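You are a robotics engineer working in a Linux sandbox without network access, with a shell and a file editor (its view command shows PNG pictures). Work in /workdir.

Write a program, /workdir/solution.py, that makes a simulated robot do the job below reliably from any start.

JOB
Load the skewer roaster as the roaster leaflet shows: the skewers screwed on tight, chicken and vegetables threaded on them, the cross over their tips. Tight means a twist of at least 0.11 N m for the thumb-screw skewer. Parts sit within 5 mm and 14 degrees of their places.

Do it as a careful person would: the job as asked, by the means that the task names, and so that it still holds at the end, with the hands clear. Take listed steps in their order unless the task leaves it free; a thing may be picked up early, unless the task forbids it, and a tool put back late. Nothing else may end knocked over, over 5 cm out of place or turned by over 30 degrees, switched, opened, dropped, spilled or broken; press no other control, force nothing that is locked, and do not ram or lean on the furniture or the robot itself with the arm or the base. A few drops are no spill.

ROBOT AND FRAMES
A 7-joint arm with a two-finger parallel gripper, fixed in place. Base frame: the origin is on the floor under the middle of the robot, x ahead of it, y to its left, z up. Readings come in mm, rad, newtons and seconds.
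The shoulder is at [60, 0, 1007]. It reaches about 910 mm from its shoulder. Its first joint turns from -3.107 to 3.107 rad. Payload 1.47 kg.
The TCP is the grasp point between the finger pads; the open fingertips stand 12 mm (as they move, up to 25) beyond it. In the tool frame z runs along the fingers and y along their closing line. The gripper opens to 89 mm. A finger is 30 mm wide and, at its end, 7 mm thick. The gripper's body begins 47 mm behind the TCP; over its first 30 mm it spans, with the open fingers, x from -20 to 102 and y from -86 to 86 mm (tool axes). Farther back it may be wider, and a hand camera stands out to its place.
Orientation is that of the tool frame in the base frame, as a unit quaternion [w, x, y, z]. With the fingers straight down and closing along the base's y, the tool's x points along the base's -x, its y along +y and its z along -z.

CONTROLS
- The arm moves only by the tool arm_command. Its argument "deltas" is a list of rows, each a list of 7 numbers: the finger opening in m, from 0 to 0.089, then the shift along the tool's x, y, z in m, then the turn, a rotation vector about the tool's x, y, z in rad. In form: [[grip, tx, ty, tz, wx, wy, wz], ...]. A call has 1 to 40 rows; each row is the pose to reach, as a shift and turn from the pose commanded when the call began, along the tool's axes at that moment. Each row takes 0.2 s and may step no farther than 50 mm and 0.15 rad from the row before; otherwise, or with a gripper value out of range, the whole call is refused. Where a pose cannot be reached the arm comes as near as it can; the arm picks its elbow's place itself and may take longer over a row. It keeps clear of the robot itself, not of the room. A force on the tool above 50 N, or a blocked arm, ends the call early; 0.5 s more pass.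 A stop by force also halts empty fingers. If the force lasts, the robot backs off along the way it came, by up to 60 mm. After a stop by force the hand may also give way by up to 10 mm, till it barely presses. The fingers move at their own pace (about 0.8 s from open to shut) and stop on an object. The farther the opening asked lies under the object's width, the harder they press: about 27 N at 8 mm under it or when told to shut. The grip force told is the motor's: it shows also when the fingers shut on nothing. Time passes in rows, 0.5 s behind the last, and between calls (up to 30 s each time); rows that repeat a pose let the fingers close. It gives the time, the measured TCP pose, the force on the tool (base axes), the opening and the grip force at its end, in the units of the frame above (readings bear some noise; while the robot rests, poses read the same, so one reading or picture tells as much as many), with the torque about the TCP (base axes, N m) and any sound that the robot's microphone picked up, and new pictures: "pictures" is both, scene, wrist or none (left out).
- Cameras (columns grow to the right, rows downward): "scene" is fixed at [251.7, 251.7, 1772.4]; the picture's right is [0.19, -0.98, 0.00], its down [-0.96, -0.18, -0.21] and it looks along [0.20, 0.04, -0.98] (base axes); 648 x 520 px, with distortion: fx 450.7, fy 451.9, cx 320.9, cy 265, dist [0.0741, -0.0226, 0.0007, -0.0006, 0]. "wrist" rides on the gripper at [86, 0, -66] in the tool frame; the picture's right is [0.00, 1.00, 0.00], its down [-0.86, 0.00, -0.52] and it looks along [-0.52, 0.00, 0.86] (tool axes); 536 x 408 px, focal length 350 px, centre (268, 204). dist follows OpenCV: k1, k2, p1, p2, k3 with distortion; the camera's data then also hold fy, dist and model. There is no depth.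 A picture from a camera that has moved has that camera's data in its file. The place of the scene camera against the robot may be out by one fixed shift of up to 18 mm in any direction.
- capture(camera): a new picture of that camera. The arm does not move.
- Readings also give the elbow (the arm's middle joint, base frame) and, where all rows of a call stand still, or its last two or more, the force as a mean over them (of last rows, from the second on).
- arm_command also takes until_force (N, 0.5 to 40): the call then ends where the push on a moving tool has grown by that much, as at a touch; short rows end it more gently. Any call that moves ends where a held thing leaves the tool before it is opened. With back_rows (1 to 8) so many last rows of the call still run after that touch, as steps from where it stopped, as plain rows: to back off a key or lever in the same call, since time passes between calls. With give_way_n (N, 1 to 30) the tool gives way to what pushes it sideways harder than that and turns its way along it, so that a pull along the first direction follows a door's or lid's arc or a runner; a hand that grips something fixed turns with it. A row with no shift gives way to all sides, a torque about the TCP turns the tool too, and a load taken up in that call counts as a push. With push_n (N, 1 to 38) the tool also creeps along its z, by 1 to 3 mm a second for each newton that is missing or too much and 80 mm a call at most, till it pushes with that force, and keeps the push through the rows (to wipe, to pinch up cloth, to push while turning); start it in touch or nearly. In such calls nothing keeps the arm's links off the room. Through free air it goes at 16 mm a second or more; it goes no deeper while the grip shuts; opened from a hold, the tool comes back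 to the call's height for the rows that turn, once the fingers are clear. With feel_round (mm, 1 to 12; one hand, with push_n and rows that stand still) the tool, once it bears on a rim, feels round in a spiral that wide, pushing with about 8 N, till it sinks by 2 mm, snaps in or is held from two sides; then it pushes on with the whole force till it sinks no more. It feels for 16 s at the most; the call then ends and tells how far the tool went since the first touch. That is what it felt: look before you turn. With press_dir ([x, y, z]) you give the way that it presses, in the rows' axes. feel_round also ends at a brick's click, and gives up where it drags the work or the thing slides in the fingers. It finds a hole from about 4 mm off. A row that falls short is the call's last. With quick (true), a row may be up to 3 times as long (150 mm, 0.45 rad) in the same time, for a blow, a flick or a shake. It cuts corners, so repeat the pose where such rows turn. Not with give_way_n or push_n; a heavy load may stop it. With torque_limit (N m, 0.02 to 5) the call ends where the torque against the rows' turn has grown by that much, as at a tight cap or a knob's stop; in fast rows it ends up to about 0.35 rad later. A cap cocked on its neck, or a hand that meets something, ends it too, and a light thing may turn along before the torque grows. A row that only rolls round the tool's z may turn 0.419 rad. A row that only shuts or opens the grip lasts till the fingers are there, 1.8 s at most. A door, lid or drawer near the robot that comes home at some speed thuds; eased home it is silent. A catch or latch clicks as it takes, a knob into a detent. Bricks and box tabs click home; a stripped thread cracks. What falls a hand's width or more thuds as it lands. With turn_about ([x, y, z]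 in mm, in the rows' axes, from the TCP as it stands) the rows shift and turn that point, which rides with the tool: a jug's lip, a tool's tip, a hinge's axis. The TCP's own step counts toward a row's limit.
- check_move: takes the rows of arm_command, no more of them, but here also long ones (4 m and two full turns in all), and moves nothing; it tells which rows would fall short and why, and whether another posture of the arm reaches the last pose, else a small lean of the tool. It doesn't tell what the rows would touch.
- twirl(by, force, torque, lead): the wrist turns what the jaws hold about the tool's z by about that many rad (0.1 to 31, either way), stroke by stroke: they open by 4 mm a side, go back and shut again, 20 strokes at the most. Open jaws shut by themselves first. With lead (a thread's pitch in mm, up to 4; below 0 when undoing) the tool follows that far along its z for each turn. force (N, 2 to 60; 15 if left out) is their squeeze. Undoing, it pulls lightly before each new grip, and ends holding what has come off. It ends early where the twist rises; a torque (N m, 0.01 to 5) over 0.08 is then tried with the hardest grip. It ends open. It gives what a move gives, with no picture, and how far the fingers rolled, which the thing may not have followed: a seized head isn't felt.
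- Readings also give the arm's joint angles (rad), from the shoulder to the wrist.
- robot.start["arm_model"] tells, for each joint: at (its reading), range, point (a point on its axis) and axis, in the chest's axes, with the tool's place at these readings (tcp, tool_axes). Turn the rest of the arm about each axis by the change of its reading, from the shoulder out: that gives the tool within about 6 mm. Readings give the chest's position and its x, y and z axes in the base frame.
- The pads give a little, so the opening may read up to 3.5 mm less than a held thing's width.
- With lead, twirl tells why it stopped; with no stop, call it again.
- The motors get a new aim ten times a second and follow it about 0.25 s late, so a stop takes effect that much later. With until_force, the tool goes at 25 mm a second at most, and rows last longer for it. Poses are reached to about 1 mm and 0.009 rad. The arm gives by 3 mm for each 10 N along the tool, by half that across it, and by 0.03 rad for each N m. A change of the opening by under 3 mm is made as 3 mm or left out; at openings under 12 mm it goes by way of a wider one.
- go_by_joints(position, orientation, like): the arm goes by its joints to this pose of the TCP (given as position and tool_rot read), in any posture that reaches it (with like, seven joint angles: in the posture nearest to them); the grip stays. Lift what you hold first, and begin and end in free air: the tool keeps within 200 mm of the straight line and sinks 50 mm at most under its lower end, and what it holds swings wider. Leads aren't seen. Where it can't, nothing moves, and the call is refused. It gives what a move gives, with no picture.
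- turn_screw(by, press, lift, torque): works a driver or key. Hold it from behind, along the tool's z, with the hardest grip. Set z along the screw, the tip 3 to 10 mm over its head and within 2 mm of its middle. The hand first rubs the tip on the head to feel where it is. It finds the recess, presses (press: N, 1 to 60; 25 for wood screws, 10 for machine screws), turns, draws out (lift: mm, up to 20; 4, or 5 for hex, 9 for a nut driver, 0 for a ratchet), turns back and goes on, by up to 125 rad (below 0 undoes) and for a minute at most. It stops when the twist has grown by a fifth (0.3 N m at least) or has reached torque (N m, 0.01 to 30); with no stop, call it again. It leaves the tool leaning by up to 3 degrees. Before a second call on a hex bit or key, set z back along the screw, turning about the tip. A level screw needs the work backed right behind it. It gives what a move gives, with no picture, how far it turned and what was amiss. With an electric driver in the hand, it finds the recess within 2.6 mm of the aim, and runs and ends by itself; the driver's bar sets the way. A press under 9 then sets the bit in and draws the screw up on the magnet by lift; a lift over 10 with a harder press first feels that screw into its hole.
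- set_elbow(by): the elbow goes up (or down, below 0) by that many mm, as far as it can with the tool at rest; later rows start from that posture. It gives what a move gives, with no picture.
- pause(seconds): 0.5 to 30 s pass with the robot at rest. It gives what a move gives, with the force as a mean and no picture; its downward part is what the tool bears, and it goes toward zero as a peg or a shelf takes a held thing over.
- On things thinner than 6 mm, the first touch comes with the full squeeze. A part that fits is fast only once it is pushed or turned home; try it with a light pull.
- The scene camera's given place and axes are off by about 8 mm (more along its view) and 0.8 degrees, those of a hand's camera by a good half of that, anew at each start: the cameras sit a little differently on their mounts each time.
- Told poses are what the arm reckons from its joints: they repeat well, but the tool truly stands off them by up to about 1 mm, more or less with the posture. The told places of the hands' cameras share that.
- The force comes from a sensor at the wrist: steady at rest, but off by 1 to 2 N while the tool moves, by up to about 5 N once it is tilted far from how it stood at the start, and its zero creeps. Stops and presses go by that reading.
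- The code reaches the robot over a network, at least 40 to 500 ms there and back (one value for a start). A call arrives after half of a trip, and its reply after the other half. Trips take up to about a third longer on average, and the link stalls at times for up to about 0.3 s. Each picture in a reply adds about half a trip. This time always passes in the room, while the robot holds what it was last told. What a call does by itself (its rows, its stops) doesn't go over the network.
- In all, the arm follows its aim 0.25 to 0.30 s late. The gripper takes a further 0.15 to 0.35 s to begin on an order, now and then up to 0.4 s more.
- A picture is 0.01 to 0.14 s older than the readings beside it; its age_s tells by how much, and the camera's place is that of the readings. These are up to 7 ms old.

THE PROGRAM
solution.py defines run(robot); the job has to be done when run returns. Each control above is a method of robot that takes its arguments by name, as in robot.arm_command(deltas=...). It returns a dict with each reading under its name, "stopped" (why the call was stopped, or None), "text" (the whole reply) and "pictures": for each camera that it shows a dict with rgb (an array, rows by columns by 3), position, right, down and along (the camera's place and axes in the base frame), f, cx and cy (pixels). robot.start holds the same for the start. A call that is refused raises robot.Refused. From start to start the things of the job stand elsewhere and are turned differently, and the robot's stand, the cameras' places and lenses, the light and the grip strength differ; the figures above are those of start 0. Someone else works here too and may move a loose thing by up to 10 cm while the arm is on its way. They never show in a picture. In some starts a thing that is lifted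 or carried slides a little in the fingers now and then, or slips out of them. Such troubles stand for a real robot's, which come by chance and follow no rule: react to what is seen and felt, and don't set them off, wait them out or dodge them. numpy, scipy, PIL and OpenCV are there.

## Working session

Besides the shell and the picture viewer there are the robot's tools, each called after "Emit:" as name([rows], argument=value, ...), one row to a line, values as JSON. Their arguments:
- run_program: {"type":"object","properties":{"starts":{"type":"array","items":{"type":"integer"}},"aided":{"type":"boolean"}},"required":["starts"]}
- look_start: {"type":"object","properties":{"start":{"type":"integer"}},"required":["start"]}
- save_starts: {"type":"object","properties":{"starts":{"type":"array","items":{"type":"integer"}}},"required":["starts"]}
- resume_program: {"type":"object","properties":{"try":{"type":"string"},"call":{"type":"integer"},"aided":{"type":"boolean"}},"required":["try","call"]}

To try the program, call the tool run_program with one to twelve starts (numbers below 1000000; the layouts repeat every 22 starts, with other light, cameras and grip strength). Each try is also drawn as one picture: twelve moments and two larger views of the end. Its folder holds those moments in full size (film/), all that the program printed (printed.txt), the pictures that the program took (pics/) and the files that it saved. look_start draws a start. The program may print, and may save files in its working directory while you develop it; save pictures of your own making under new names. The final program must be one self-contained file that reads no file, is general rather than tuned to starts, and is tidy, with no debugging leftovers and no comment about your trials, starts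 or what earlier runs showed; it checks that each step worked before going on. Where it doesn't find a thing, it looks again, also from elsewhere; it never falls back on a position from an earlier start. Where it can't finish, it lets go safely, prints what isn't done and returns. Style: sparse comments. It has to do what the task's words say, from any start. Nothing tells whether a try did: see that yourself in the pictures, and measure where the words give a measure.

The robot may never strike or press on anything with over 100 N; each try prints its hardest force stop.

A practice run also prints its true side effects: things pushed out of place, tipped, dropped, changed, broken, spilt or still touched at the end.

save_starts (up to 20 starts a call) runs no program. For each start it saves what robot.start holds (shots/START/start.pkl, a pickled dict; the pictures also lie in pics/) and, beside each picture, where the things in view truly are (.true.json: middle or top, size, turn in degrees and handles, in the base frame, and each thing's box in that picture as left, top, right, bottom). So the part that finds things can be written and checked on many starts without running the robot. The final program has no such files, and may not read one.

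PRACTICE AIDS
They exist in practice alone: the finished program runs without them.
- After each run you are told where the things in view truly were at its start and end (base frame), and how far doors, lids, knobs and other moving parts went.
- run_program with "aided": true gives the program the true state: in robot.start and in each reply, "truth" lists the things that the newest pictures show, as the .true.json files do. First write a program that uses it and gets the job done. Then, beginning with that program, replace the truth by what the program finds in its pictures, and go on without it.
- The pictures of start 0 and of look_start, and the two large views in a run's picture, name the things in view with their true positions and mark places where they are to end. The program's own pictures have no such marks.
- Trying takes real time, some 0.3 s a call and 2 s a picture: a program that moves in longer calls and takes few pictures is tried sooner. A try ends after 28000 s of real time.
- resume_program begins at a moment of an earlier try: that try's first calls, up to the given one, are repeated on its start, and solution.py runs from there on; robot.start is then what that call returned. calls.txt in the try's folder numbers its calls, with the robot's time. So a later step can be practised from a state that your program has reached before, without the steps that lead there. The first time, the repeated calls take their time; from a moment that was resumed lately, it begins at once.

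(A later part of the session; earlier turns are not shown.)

```bash
cd /workdir; for d in 038_start113 039_start113; do echo $d; grep -v "redo\|survey\|track\|refine\|torque" runs/$d/log.txt | cut -c1-190 | head -24; done
```

```text
038_start113
1 == screw_on 0
2 in hand 1 [ 0.01 -0.02 -0.6 ] [0.36 0.41 0.41] grip 4.9 26.5 TRUE [-33.63   0.11  22.14] tilt 26
2 swung 0.5 [ 50.33  -4.51 -12.15]
2 TROUBLE the skewer has swung in the fingers
5 STOP stopped in row 15: the force on the tool changed by as much as was ask
13 == screw_on 0
18 dish again [ 0.58  0.39 -0.28  0.  ] 0.945 [0.1  0.01 0.08 0.01]
21 take [432.11 263.31 745.45] twist -1.401 lean 0.0 room 10.443 ERR [ 1.11  0.31 -0.55] 9
23 grip 4.9 26.1 [0.69 0.09 0.06]
24 in hand 0 [ 0.12 -0.61 -0.  ] [0.77] grip 4.9 26.5 TRUE [-0.93  0.89 -0.2 ] tilt 0
27 in hand 1 [ 0.01  0.   -0.02] [0.69 0.69 0.57] grip 4.9 26.8 TRUE [ 0.69  0.23 -0.43] tilt 0
30 STOP stopped in row 5: the force on the tool changed by as much as was aske
30 stud True [0.05 0.05 0.77] [ 0.04  0.24 99.03]
33 STOP stopped in row 6: the force on the tool changed by as much as was aske
33 pull -0.3 [-0.47  1.65 -1.73] [-1.1  0.3 -1.3]
34 == run_down 0
45 == tighten 0
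78 tighten -1.109 0.55 [0.06 0.07 0.11 0.1  0.13 0.14 0.2 ] zero 0.017 creep 0.005
79 END calls 79 sim 853.1 cpu 7.396
039_start113
4 == screw_on 0
11 leaning Fit(x=array([380.24, 267.65, 749.48,   0.  ,  -0.  ]), support=np.float64(0.8169642857142857), seen=np.int64(224)) 0.712
11 leaning Fit(x=array([436.9 , 211.24, 749.68,   0.01,  -0.  ]), support=np.float64(0.7612612612612613), seen=np.int64(222)) 0.763
11 leaning Fit(x=array([437.2 , 324.05, 750.15,   0.  ,  -0.01]), support=np.float64(0.8108108108108109), seen=np.int64(222)) 0.809
11 leaning Fit(x=array([437.13, 324.03, 750.06,   0.  ,  -0.  ]), support=np.float64(0.8018018018018018), seen=np.int64(222)) 0.793
11 leaning Fit(x=array([439.08, 206.58, 744.41,  -0.05,  -0.03]), support=np.float64(0.625), seen=np.int64(224)) 0.699
11 lying 0.847 Thing(kind='skewer', foot=array([475.83, 242.  , 752.36]), yaw=np.float64(1.7802358370342162))
15 lying close 0.969 Thing(kind='skewer', foot=array([479.57, 236.41, 752.36]), yaw=np.float64(1.7802358370342162))
15 lying grasp 85 (np.float64(-0.023058553517243188), Lift(grasp=Pose(position=array([487.86, 197.41, 772.52]), yaw=np.float64(4.9218284906240095), lean=np.float64(-0.25)), opening=40.0, hol
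18 STOP stopped in row 14: the force on the tool changed by as much as was ask
20 lying grip 24.1 28.8 [ 1.04 -0.11 15.78]
27 STOP stopped in row 21: the force on the tool changed by as much as was ask
34 leaning Fit(x=array([511.92, 199.36, 750.39,   0.46,   0.28]), support=np.float64(0.42342342342342343), seen=np.int64(222)) 0.614
34 lying 0.941 Thing(kind='skewer', foot=array([508.99,  77.26, 752.36]), yaw=np.float64(3.4557519189487724))
38 lying close 0.977 Thing(kind='skewer', foot=array([511.08,  79.11, 752.36]), yaw=np.float64(3.4033920413889427))
38 lying grasp 1154 (np.float64(1.689), Lift(grasp=Pose(position=array([497.61,  75.5 , 770.12]), yaw=np.float64(6.544984694978735), lean=np.float64(1.1)), opening=27.0, hold=array([511.08, 
41 STOP stopped in row 18: the force on the tool changed by as much as was ask
43 lying grip 4.9 26.6 [ 0.29  0.7  -0.42]
48 STOP stopped in row 24: the force on the tool changed by as much as was ask
62 take [552.43  84.52 743.03] twist 0.092 lean 0.0 room 64.507 ERR [ 0.43  0.52 -0.97] -3
64 grip 4.9 26.5 [-0.03 -0.02 -0.41]
65 in hand 0 [-0.36  0.55  0.  ] [0.9] grip 4.9 26.0 TRUE [-0.3  -0.13 -0.75] tilt 0
68 in hand 1 [ 0.01 -0.   -0.04] [0.83 0.82 0.53] grip 4.9 26.4 TRUE [ 0.71 -0.16 -0.09] tilt 0
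71 STOP stopped in row 5: the force on the tool changed by as much as was aske
```

```bash
cd /workdir; ls; cat final.sh mk.sh; wc -l src/*.py final.py
```

```text
bak
base0.py
base1.py
cal0.py
cal1.py
dev.py
drops.pkl
drops_things.pkl
e1.py
e2.py
e3.py
e4.py
e5.py
e6.py
e7.py
e8.py
edit.py
exp1.py
exp_113.py
exp_carry.py
exp_drop.py
exp_inj.py
final.py
final.sh
geo.py
harness.py
ims0.pkl
ims1.pkl
lg.sh
lint.py
lq.sh
mk.sh
o1.txt
o2.txt
pics
probe.py
res113.py
runs
s113.pkl
sh.py
shots
solution.py
src
start0
t1.py
t10.py
t11.py
t12.py
t13.py
t14.py
t15.py
t16.py
t17.py
t18.py
t19.py
t2.py
t20.py
t21.py
t22.py
t23.py
t24.py
t25.py
t26.py
t27.py
t28.py
t29.py
t3.py
t30.py
t31.py
t32.py
t33.py
t34.py
t35.py
t36.py
t37.py
t38.py
t39.py
t4.py
t40.py
t41.py
t42.py
t43.py
t44.py
t45.py
t46.pkl
t46.py
t47.py
t48.py
t49.py
t5.py
t50.py
t6.py
t7.py
t8.py
t9.py
util.py
v
x0.pkl
#!/bin/bash
cat src/*.py | grep -v '  # dev$' | python -c "import sys;print(sys.stdin.read().rstrip())" > final.py; python lint.py final.py
#!/bin/bash
# usage: mk.sh [extra files]  -> dev solution.py
cat src/*.py "$@" harness.py > solution.py; python -m pyflakes solution.py 2>/dev/null | head; python -c "import ast;ast.parse(open('solution.py').read())"
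    84 src/a_head.py
   227 src/b_view.py
    97 src/c_dish.py
   115 src/d_steel.py
    89 src/e_food.py
    83 src/f_fallen.py
   192 src/g_arm.py
   117 src/h_room.py
   879 src/i_job.py
  1855 final.py
  3738 total
```

```bash
cd /workdir; ./final.sh; cp final.py solution.py; cp -r src bak/src_040; cp final.py bak/solution_040.py; sed -n 1,620p solution.py
```

```text
unused globals ['run']
unused methods [] unused attrs ['bright']
unknown self. {'yaw', 'lean', '_replace'}
long []
"""Load the skewer roaster: screw on four skewers, thread the food, set the cross on top.

Lengths are in mm, angles in rad. A tool attitude is a yaw (where the hand camera stands, seen
from above) and a lean about the closing line (above 0 the camera rises).
"""
from collections import namedtuple
from contextlib import suppress
from functools import cached_property
from itertools import permutations, product

import cv2
import numpy as np
from scipy.optimize import least_squares
from scipy.spatial.transform import Rotation

UP = np.array([0.0, 0.0, 1.0])
QUARTER = np.pi / 2

# The robot.
SHOULDER = np.array([60.0, 0.0, 1007.0])
FLANGE, WRIST_OFFSET, REACH, TWIST_LIMIT, OPEN = 247.0, 76.0, 635.0, 2.65, 89.0

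# The parts; heights of the dish count from the counter.
COUNTER_GUESS = 740.0
TRAY_FLOOR, DISH_FLOOR = 4.0, 7.0
RIM_R, RIM_Z, RIM_BEAD = 99.7, 18.8, 2.3
ENAMEL_R, ENAMEL_Z = 97.5, 20.2
STUD_CIRCLE, WASHER_R, WASHER_Z, STUD_Z = 56.57, 12.1, 11.0, 18.0
NUT_R, NUT_H, ROD_R, SKEWER_H, PITCH = 12.85, 18.0, 2.45, 112.0, 1.25
TIP_Z = WASHER_Z + SKEWER_H
FOOD_R, HOLE_R, HOLE_SUNK = 19.0, 3.7, 0.8
FOOD_H = {"chicken": 28.0, "pepper": 16.0, "courgette": 16.0}
ARM_HALF, ARM_LENGTH, PLATE_H, EYE_R = 10.75, 69.4, 2.2, 4.4
KNOB_R, CROSS_H = 11.0, 34.0
ROD_GRIP, LYING_GRIP, LYING_STEP = 74.0, 45.0, 1.25
LEAFLET_HALF, LEAFLET_TOP, LEAFLET_DEPTH = 211.0, 260.0, 152.0

Thing = namedtuple("Thing", "kind foot yaw")


def turn(vector):
    return Rotation.from_rotvec(vector).as_matrix()


def wrap(angle, period=2 * np.pi):
    return (angle + period / 2) % period - period / 2


def heading(angle):
    angle = np.asarray(angle, float)
    return np.stack([np.cos(angle), np.sin(angle), 0 * angle], -1)


def bearing(vector):
    return np.arctan2(vector[1], vector[0])


def unit(vector):
    return vector / np.maximum(np.linalg.norm(vector, axis=-1, keepdims=True), 1e-9)


def at(place, z):
    return np.array([place[0], place[1], z], float)


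def apart(a, b):
    return float(np.hypot(a[0] - b[0], a[1] - b[1]))


def attitude(yaw, lean=0.0):
    c, s = np.cos(yaw), np.sin(yaw)
    return np.array([[c, s, 0], [s, -c, 0], [0, 0, -1.0]]) @ turn([0, lean, 0])


def tool_axes(reading):
    w, x, y, z = reading["tool_rot"]
    return Rotation.from_quat([x, y, z, w]).as_matrix()


def fingertip(opening):
    """How far the fingertips stand beyond the TCP; they swing on 55 mm links."""
    return np.sqrt(55.0 ** 2 - (opening / 2 - 8.8) ** 2) - 30.0


# ---------------------------------------------------------------- pictures

def camera_axes(picture):
    return np.stack([picture["right"], picture["down"], picture["along"]], 1).astype(float)


class Mount:
    """The hand camera's place on the tool: as told, and the error found by calibration."""

    def __init__(self, reading):
        picture, axes = reading["pictures"]["wrist"], tool_axes(reading)
        self.place = axes.T @ (picture["position"] - np.array(reading["position"]))
        self.axes = axes.T @ camera_axes(picture)
        self.correct(np.zeros(6))

    def correct(self, error):
        self.true_place = self.place + error[:3]
        self.true_axes = turn(error[3:6] / 100) @ self.axes


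class Picture:
    def __init__(self, picture):
        self.rgb = picture["rgb"].astype(np.float32)
        r, g, b = self.rgb.transpose(2, 0, 1)
        self.red = (r - g) - 0.7 * np.abs(g - b)
        self.grey, self.bright = self.rgb.mean(2), np.minimum(self.rgb.max(2), 140)
        self.focal = np.array([picture["f"], picture.get("fy", picture["f"])])
        self.middle = np.array([picture["cx"], picture["cy"]])
        self.radial = picture.get("dist", (0.0, 0.0))[:2]
        self.told_place, self.told_axes = np.array(picture["position"], float), camera_axes(picture)
        self.free = np.zeros(self.grey.shape, np.float32)
        self.free[3:-3, 3:-3] = 1

    @property
    def place(self):
        return self.told_place

    @property
    def axes(self):
        return self.told_axes

    @cached_property
    def logs(self):
        return cv2.GaussianBlur(np.log(self.rgb + 25), (0, 0), 0.7)

    @cached_property
    def slopes(self):
        """The picture's gradient, relative to its brightness."""
        return cv2.Sobel(self.logs, -1, 1, 0) / 8, cv2.Sobel(self.logs, -1, 0, 1) / 8

    def project(self, points):
        local = (points - self.place) @ self.axes
        flat = np.clip(local[..., :2] / np.maximum(local[..., 2:], 1.0), -1.5, 1.5)
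        r2 = (flat ** 2).sum(-1, keepdims=True)
        return self.middle + self.focal * flat * (1 + r2 * (self.radial[0] + r2 * self.radial[1]))

    def ray(self, pixels):
        flat = (pixels - self.middle) / self.focal
        return np.concatenate([flat, np.ones_like(flat[..., :1])], -1) @ self.axes.T

    def on_level(self, pixels, z):
        ray = self.ray(pixels)
        return self.place + ray * (z - self.place[2]) / np.minimum(ray[..., 2:], -0.05)

    def sample(self, image, points):
        return pick(image, self.project(points))

    def shows(self, points):
        return self.sample(self.free, points) > 0.99


class View(Picture):
    """A picture of the hand camera, with the tool's pose and the fingers masked out."""

    def __init__(self, reading, mount):
        super().__init__(reading["pictures"]["wrist"])
        self.mount = mount
        self.tool = self.told_axes @ mount.axes.T
        self.tcp = self.told_place - self.tool @ mount.place
        self.opening = reading["gripper_width"]
        half, tip = self.opening / 2, fingertip(self.opening)
        self.unmasked = self.free.copy()
        for side in (-1, 1):
            for depth, outer, end in ((17, 11, tip + 1.5), (19, 15, tip - 14), (22, 40, tip - 36)):
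                box = [[x, side * y, z] for x in (-depth, depth) for y in (half - 0.5, half + outer)
                       for z in (end, -35)]
                self.hide(self.world(np.array(box)))

    def hide(self, corners):
        cv2.fillConvexPoly(self.free, cv2.convexHull(self.project(corners).astype(np.int32)), 0)

    @property
    def place(self):
        return self.tcp + self.tool @ self.mount.true_place

    @property
    def axes(self):
        return self.tool @ self.mount.true_axes

    def world(self, local):
        return self.tcp + local @ self.tool.T

    def local(self, points):
        return (points - self.tcp) @ self.tool


def pick(image, pixels):
    flat = pixels.reshape(-1, 2).astype(np.float32)
    count = len(flat)
    flat = np.pad(flat, ((0, -count % 512 + 512), (0, 0))).reshape(-1, 512, 2)
    values = cv2.remap(image, flat, None, cv2.INTER_LINEAR)
    return values.reshape((-1,) + image.shape[2:])[:count].reshape(pixels.shape[:-1] + image.shape[2:])


def ground(centre, half, step, z, yaw=0.0):
    """A level grid of points whose column count grows along the yaw."""
    ticks = np.arange(-half, half + step / 2, step)
    return at(centre, z) + ticks[:, None] * heading(yaw) + ticks[:, None, None] * heading(yaw + QUARTER)


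def radii(half, step):
    ticks = np.arange(-(half // step), half // step + 1) * step
    return np.hypot(*np.meshgrid(ticks, ticks))


def mean_over(image, mask):
    return cv2.filter2D(image.astype(np.float32), -1, (mask / mask.sum()).astype(np.float32))


def peaks(score, grid, least, spacing, most):
    score, found = score.copy(), []
    while len(found) < most and score.max() > least:
        index = np.unravel_index(score.argmax(), score.shape)
        found.append((grid[index].copy(), float(score[index])))
        score[np.linalg.norm(grid - grid[index], axis=-1) < spacing] = -np.inf
    return found


# ---------------------------------------------------------------- fitting outlines

# Points of an outline, the way out of the part there, and which of them show. With a channel,
# that channel falls (sign 1) or rises (sign -1) on the way out; without, any step of colour counts.
Edge = namedtuple("Edge", "points along out shown channel sign", defaults=(True, None, 1))
Fit = namedtuple("Fit", "x support seen")


def circle(centre, radius, count, axes=np.eye(3)):
    angles = np.linspace(0, 2 * np.pi, count, endpoint=False)
    out = heading(angles) @ axes.T
    return Edge(centre + radius * out, heading(angles + QUARTER) @ axes.T, out)


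def line(start, end, count, out):
    points = np.linspace(start, end, count)
    return Edge(points, np.tile(unit(end - start), (count, 1)), np.tile(out, (count, 1)))


def flanks(view, start, end, radius, count):
    """The two silhouette lines of a cylinder."""
    side = unit(np.cross(end - start, start - view.place))
    return [line(start + s * radius * side, end + s * radius * side, count, s * side) for s in (-1, 1)]


def facing_away(view, edge):
    """Above 0 where the wall under a level outline is turned away from the camera."""
    sight = edge.points - view.place
    return (sight * edge.out).sum(1) / np.abs(sight[:, 2])


def clearness(view, points, along):
    """From 0 to 1: how clearly an edge of the picture runs through each point, along the given way."""
    pixels = view.project(points)
    tangent = unit(view.project(points + along) - pixels)
    normal = tangent[..., ::-1] * [-1, 1]
    best = 0
    for offset in (-1, 0, 1):
        dx, dy = (pick(slope, pixels + offset * normal) for slope in view.slopes)
        across, lengthwise = (np.abs(dx * way[..., :1] + dy * way[..., 1:]).max(-1) for way in (normal, tangent))
        best = np.maximum(best, (across - 2 * lengthwise) / 0.04)
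    return np.minimum(best, 1) * (pick(view.free, pixels) > 0.99)


def seek(view, edge, reach):
    """Finds the picture's edge across each point: its pixels, normals, and which were seen and found."""
    pixels = view.project(edge.points)
    along = unit(view.project(edge.points + 0.1 * edge.along) - pixels)
    normal = along[:, ::-1] * [-1, 1]
    outward = ((view.project(edge.points + 0.1 * edge.out) - pixels) * normal).sum(1)
    normal *= np.where(outward < 0, -1, 1)[:, None]
    steps = np.arange(-reach - 1, reach + 1.1, 0.5)
    across = pixels[:, None] + steps[:, None] * normal[:, None]
    image = getattr(view, edge.channel or "rgb")
    profile = np.mean([pick(image, across + k * along[:, None]) for k in (-1, 0, 1)], 0)
    fall = profile[:, :-2] - profile[:, 2:]
    strength = edge.sign * fall if edge.channel else np.linalg.norm(fall, axis=2)
    best = (strength[:, 1:-1] * (1 - 0.5 * (steps[2:-2] / reach) ** 2)).argmax(1) + 1
    before, peak, after = (strength[np.arange(len(best)), best + k] for k in (-1, 0, 1))
    offset = steps[best + 1] + 0.25 * np.clip((before - after) / np.minimum(before - 2 * peak + after, -1e-6), -2, 2)
    hit = pixels + offset[:, None] * normal
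    free = view.unmasked if edge.channel == "grey" and edge.sign < 0 else view.free
    glare = pick(view.grey, across).min(1) > 247
    seen = edge.shown & (pick(free, pixels) > 0.99) & ~glare
    return hit, normal, seen, seen & (peak > 4) & (peak >= 0.9 * np.maximum(before, after))


def fit(views, outline, start, slack, reaches):
    """Fits outline(view, x) to the views; slack is how far each of x may be expected from start."""
    start = np.array(start, float)
    x = start
    for reach in reaches:
        marks = [[seek(view, edge, reach) for edge in outline(view, x)] for view in views]

        def misses(x):
            return np.concatenate([((view.project(edge.points) - hit) * normal).sum(1)[found]
                                   for view, row in zip(views, marks)
                                   for edge, (hit, normal, _, found) in zip(outline(view, x), row)])

        def residuals(x):
            miss = misses(x) / 0.6
            cost = 2 * (np.hypot(1, miss) - 1) if reach > 3 else np.log1p(miss ** 2)
            return np.r_[0.6 * np.sign(miss) * np.sqrt(cost), (x - start) / slack]

        x = least_squares(residuals, x, x_scale="jac", max_nfev=10).x
    seen = sum(mark[2].sum() for row in marks for mark in row)
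    return Fit(x, (np.abs(misses(x)) < 1.0).sum() / max(seen, 1), seen)


# ---------------------------------------------------------------- the dish

def find_rim(picture, z, centre, half):
    """The best place for the red rim, and the share of it that shows there."""
    grid = ground(centre, half + 110, 3.0, z + RIM_Z)
    red = picture.sample(picture.red / (picture.rgb[..., 0] + 40), grid) * picture.shows(grid)
    thin = cv2.morphologyEx(red, cv2.MORPH_TOPHAT, cv2.getStructuringElement(cv2.MORPH_ELLIPSE, (9, 9)))
    marked = cv2.dilate(((thin > 0.1) & (red > 0.12)).astype(np.uint8), np.ones((3, 3)))
    r = radii(120, 3.0)
    score = mean_over(marked, np.abs(r - RIM_R - 1) < 2) - mean_over(marked, np.abs(r - 84) < 5)
    return peaks(score, grid, -1, 1, 1)[0]


def studs(dish):
    return dish[:3] + STUD_CIRCLE * heading(dish[3] + QUARTER * np.arange(4))


def find_studs(views, centre):
    """The dish's yaw, at which the washers' outlines show best."""
    angles = np.radians(np.arange(90))
    places = [studs(np.r_[centre, angle]) + WASHER_Z * UP for angle in angles]
    washer = circle(0, WASHER_R, 24)
    points = np.array(places)[:, :, None] + washer.points
    return angles[sum(clearness(view, points, washer.along).mean((1, 2)) for view in views).argmax()]


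def rim_outline(view, dish):
    bead = circle(dish[:3] + RIM_Z * UP, RIM_R, 120)
    away = facing_away(view, bead)
    side = unit(np.cross(bead.points - view.place, bead.along))
    side *= np.sign((side * bead.out).sum(1, keepdims=True))
    enamel = circle(dish[:3] + ENAMEL_Z * UP, ENAMEL_R, 120)
    return [Edge(bead.points + RIM_BEAD * side, bead.along, side, away > 0.1, "red"),
            Edge(bead.points - RIM_BEAD * side, bead.along, -side, away < 0.15, "red"),
            Edge(enamel.points, enamel.along, -enamel.out, away > 0.25, "red")]


def washer_outline(view, stud):
    top = circle(stud + WASHER_Z * UP, WASHER_R, 32)
    return [top._replace(shown=facing_away(view, top) > -0.05)]


def finger_outline(view):
    edges, pad = [], view.opening / 2 + 0.45
    for side in (-1, 1):
        for start, end, out in (([-11, pad, 11.9], [10, pad, 11.9], [0, -1, 0]),
                                ([-14.9, pad, 8], [-14.9, pad, -8], [0, -1, 0]),
                                ([15, pad + 3, 12], [15, pad + 5.5, 12], [0, 0, 1])):
            start, end, out = (np.array(v) * [1, side, 1] for v in (start, end, out))
            edge = line(view.world(start), view.world(end), 8, view.tool @ out)
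            edges.append(edge._replace(channel="grey", sign=-1))
    return edges


def calibrate(views, mount, dish):
    """Fits the camera's mount and the dish's pose together, to the dish and the fingertips."""
    def outline(view, x, parts):
        mount.correct(x[4:])
        edges = rim_outline(view, x[:4])
        if parts > 0:
            edges += [edge for stud in studs(x[:4]) for edge in washer_outline(view, stud)]
        return edges + (finger_outline(view) if parts > 1 else [])

    slack = np.array([30, 30, 30, 0.1, 5, 5, 5, 1, 1, 1])
    x = np.r_[dish[:3], 0, np.zeros(6)]
    x = fit(views, lambda v, x: outline(v, x, 0), x, slack, (24, 12, 6)).x
    mount.correct(x[4:])
    x[3] = find_studs(views, x[:3])
    x = fit(views, lambda v, x: outline(v, x, 1), x, slack, (6, 3)).x
    result = fit(views, lambda v, x: outline(v, x, 2), x, slack, (16, 5, 2))
    mount.correct(result.x[4:])
    return result._replace(x=result.x[:4])


def find_leaflet(views, centre, back):
    """The middle of the leaflet's foot, where wood turns to paper, the way it leans, and how clear it is."""
    def warmth(view, grid):
        colours = view.sample(view.rgb, grid)
        return (colours[..., 0] - colours[..., 2]) / (colours.max(2) + 5)

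    around = ground(centre + 200 * heading(back), 400, 8.0, centre[2])
    paper, wood = np.quantile(np.concatenate([warmth(view, around)[view.shows(around)] for view in views]), (0.1, 0.7))
    depths, sides = np.meshgrid(np.arange(80, 320, 3.0), np.arange(-450, 450, 3.0))
    kernel = np.tile(np.r_[np.ones(8), 0, -np.ones(8)], (int(LEAFLET_HALF / 1.5), 1)).astype(np.float32)
    found = []
    for yaw in back + np.radians(np.arange(-45, 46, 1.5)):
        grid = centre + depths[..., None] * heading(yaw) + sides[..., None] * heading(yaw + QUARTER)
        total, weight = np.zeros((2,) + depths.shape, np.float32)
        for view in views:
            shown = view.shows(grid)
            total += shown * np.clip(4 * (warmth(view, grid) - paper) / (wood - paper) - 2, -1, 1)
            weight += shown
        score = cv2.filter2D(total / np.maximum(weight, 1), -1, kernel / np.abs(kernel).sum())
        found += [(foot, yaw, value) for foot, value in peaks(score - (np.abs(sides) > 220), grid, -1, 1, 1)]
    return max(found, key=lambda each: each[2])


# ---------------------------------------------------------------- skewers and the cross

def upright_edges(view):
    """From 0 to 1: how clearly each pixel lies on an edge that is upright in the room."""
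    rows, columns = np.indices(view.grey.shape)
    points = view.place + 300 * view.ray(np.stack([columns, rows], -1))
    up = unit(view.project(points + UP) - view.project(points))
    dx, dy = view.slopes
    across = np.abs(dx * up[..., 1:] - dy * up[..., :1]).max(2)
    along = np.abs(dx * up[..., :1] + dy * up[..., 1:]).max(2)
    return cv2.dilate(np.clip((across - 2 * along) / 0.04, 0, 1).astype(np.float32), np.ones((2, 2)))


def find_rods(views, centre, half, floor):
    """Feet of upright skewers: places over which several views show both flanks of a rod."""
    grid = ground(centre, half, 1.5, floor)
    total, weight = np.zeros((2,) + grid.shape[:2])
    for view in views:
        edges = upright_edges(view)
        side = ROD_R * unit(np.cross(grid - view.place, UP))
        aside = np.linalg.norm((grid - view.place)[..., :2], axis=-1) > 25
        for height in np.linspace(NUT_H + 8, SKEWER_H - 10, 7):
            points = grid + height * UP
            shown = view.shows(points) & aside
            total += shown * np.minimum(view.sample(edges, points + side), view.sample(edges, points - side))
            weight += shown
    return peaks(total / np.maximum(weight, 14), grid, 0.4, 24, 12)


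def rod_outline(view, foot, axis=UP, low=NUT_H + 5, high=SKEWER_H - 8, count=16):
    return flanks(view, foot + low * axis, foot + high * axis, ROD_R, count)


def nut_outline(view, foot, axes=np.eye(3)):
    axis = axes[:, 2]
    top, bottom = circle(foot + NUT_H * axis, NUT_R - 0.2, 24, axes), circle(foot, NUT_R - 0.2, 24, axes)
    return [top, bottom._replace(shown=(unit(view.place - foot) * bottom.out).sum(1) > 0.1)] + flanks(
        view, foot + 3 * axis, foot + (NUT_H - 3) * axis, NUT_R - 0.2, 4)


def fit_skewer(views, foot):
    """Where an upright skewer's foot stands."""
    x = fit(views, rod_outline, foot, (5, 5, 0.01), (4, 2)).x
    return fit(views, lambda view, x: rod_outline(view, x) + nut_outline(view, x), x, (5, 5, 5), (4, 2))


def locate_skewers(views, centre, half, counter):
    fits = [fit_skewer(views, foot) for foot, _ in find_rods(views, centre, half, counter + TRAY_FLOOR)]
    return [Thing("skewer", each.x, 0.0) for each in fits if each.support > 0.72 and each.seen > 80]


def rod_clearness(views, points, axis=UP):
    """From 0 to 1: how clearly both flanks of a rod show at the points, as a mean over their first index."""
    total = weight = 0
    for view in views:
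        side = ROD_R * unit(np.cross(points - view.place, axis))
        total += np.minimum(clearness(view, points + side, axis), clearness(view, points - side, axis)).sum(0)
        weight += view.shows(points).sum(0)
    return total / np.maximum(weight, 14)


def find_discs(views, centre, half, z, radius):
    """Places at this height where the views agree on a level circle of this size."""
    step = 1.5
    grid = ground(centre, half + radius, step, z)
    score = 0
    for angle in np.arange(0, np.pi, np.pi / 8):
        clear = sum(clearness(view, grid, heading(angle + QUARTER)) for view in views)
        shift = np.round(radius / step * heading(angle)[1::-1]).astype(int)
        score = score + np.minimum(np.roll(clear, shift, (0, 1)), np.roll(clear, -shift, (0, 1)))
    return [place for place, _ in peaks(score, grid, 0, 12, 12)]


def plate_outline(top, axes):
    """The cross's flat part: the sides and ends of its arms, and their eyes."""
    edges = []
    for k in range(4):
        along, across = heading(k * QUARTER) @ axes.T, heading((k + 1) * QUARTER) @ axes.T
        end = top + ARM_LENGTH * along
        edges += [line(top + 22 * along + side * ARM_HALF * across, end - 2 * along + side * ARM_HALF * across,
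                       10, side * across) for side in (-1, 1)]
        edges += [line(end - 7 * across, end + 7 * across, 4, along),
                  circle(top + STUD_CIRCLE * along, EYE_R, 12, axes)]
    return edges


def knob_outline(top, axes):
    return [circle(top + (CROSS_H - PLATE_H - 0.3) * axes[:, 2], KNOB_R, 24, axes)]


def find_cross(views, centre, half, floor):
    """The place and yaw at which the cross's outline shows best."""
    yaws = np.radians(np.arange(0, 90, 2))
    outlines = [plate_outline(np.zeros(3), turn(yaw * UP)) + 3 * knob_outline(np.zeros(3), np.eye(3)) for yaw in yaws]
    points, along = (np.array([np.concatenate([edge[k] for edge in edges]) for edges in outlines]) for k in (0, 1))
    options = []
    for knob in find_discs(views, centre, half, floor + CROSS_H, KNOB_R):
        top = at(knob, floor + PLATE_H)
        score = sum(np.sqrt(clearness(view, top + points, along)).mean(1) for view in views)
        options.append((score.max(), np.r_[top, yaws[score.argmax()]]))
    return [cross for _, cross in sorted(options, key=lambda option: -option[0])[:2]]


def fit_cross(views, cross):
    """The middle of the plate's top, its yaw, and its tilt about x and y."""
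    return fit(views, lambda view, x: plate_outline(x[:3], turn([*x[4:], 0]) @ turn(x[3] * UP)),
               np.r_[cross, 0, 0][:6], (5, 5, 2, 0.1, 0.03, 0.03), (8, 5, 3, 2))


def locate_cross(views, centre, half, floor):
    fits = [fit_cross(views, cross) for cross in find_cross(views, centre, half, floor)]
    found = sorted((each for each in fits if each.support > 0.68 and each.seen > 100), key=lambda each: -each.support)
    return [Thing("cross", each.x[:3] - PLATE_H * UP, each.x[3]) for each in found[:1]]


# ---------------------------------------------------------------- food

def saturation(colours):
    return np.ptp(colours, axis=1) / (colours.max(1) + 5)


def food_kind(colours):
    """Tells the food by the hue of its least glaring pixels; None if they are of no food."""
    strength = saturation(colours)
    r, g, b = colours[strength >= np.quantile(strength, 0.6)].mean(0)
    hue = (g - b) / max(r - b, 1)
    kind = "pepper" if hue < 0.18 else "chicken" if hue < 0.76 else "courgette"
    coloured = np.quantile(strength, 0.8) > (0.15 if hue > 0.9 else 0.22)
    return kind if coloured and b < min(r, g) + 25 else None


def top_face(hole, axes=np.eye(3)):
    return np.concatenate([circle(hole, radius, 16, axes).points for radius in (7, 10, 13)])


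def find_food(view, centre, half, floor):
    """The kind and the top of each piece whose hole shows in this view."""
    grid = ground(centre, half, 1.0, floor + 22)
    bright = cv2.GaussianBlur(view.sample(view.rgb.max(2), grid), (0, 0), 1.0) + 8
    ring = (np.abs(radii(9, 1.0) - 7.5) < 0.7).astype(np.uint8)
    score = (1 - bright / cv2.erode(bright, ring)) * cv2.erode(view.shows(grid).astype(np.uint8), ring)
    found = []
    for point, _ in peaks(score, grid, 0.3, 20, 24):
        kind = food_kind(view.sample(view.rgb, top_face(point)))
        if kind:
            found.append((kind, view.on_level(view.project(point), floor + FOOD_H[kind])))
    return found


def hole_outline(hole, radius):
    edge = circle(hole, radius, 20)
    return [edge._replace(out=-edge.out, channel="bright")]


def fit_hole(views, hole, slack):
    """The middle of a piece's hole, at its top."""
    result = fit(views, lambda view, x: hole_outline(x[:3], x[3]), np.r_[hole, HOLE_R], (*slack, 0.5), (6, 3, 2))
    return result._replace(x=result.x[:3])


def hole_yaw(views, hole):
    """The yaw of a piece's flats, from the corners of its square hole."""
    angles = np.linspace(0, 2 * np.pi, 48, endpoint=False)
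    points = hole + np.arange(1, 6.6, 0.25)[:, None, None] * heading(angles)
    corners = 0j
    for view in views:
        if view.shows(points).all():
            light = view.sample(view.rgb.max(2), points)
            inside, outside = light[:4].mean(), np.quantile(light[-4:], 0.2)
            dark = np.clip(2 * (outside - light) / max(outside - inside, 5) - 0.6, 0, 1)
            corners += (dark.sum(0) * np.exp(4j * angles)).mean()
    return np.angle(-corners) / 4


def meeting_point(views, points):
    """Where the views' lines of sight to these points come nearest to each other."""
    sights = [unit(point - view.place) for view, point in zip(views, points)]
    normals = [np.eye(3) - np.outer(sight, sight) for sight in sights]
    return np.linalg.solve(sum(normals) + 0.005 * np.eye(3),
                           sum(n @ point for n, point in zip(normals, points)) + 0.005 * np.mean(points, 0))


def locate_food(views, centre, half, counter):
    """The pieces whose holes show in two views or more."""
    groups = []
    for view in views:
        for kind, top in find_food(view, centre, half, counter + TRAY_FLOOR):
            group = next((group for group in groups if apart(group[0][2], top) < 11), None)
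            if group is None:
                groups.append([(view, kind, top)])
            else:
                group.append((view, kind, top))
    things = []
    for group in groups:
        if len(group) > 1:
            showing, kinds, tops = zip(*group)
            kind = max(kinds, key=kinds.count)
            hole = fit_hole(showing, meeting_point(showing, tops), (5, 5, 5))
            foot = hole.x - (FOOD_H[kind] - HOLE_SUNK) * UP
            if hole.support > 0.6 and -4 < foot[2] - counter < DISH_FLOOR + 6:
                things.append(Thing(kind, foot, hole_yaw(showing, hole.x)))
    return things


# ---------------------------------------------------------------- parts that have fallen

def find_leaning(views, centre, half, counter):
    """Skewers that stand askew, each as the upright one that has its rod's grip in the same place."""
    def outline(view, x):
        axes = turn([*x[3:], 0])
        return rod_outline(view, x[:3], axes[:, 2]) + nut_outline(view, x[:3], axes)
```

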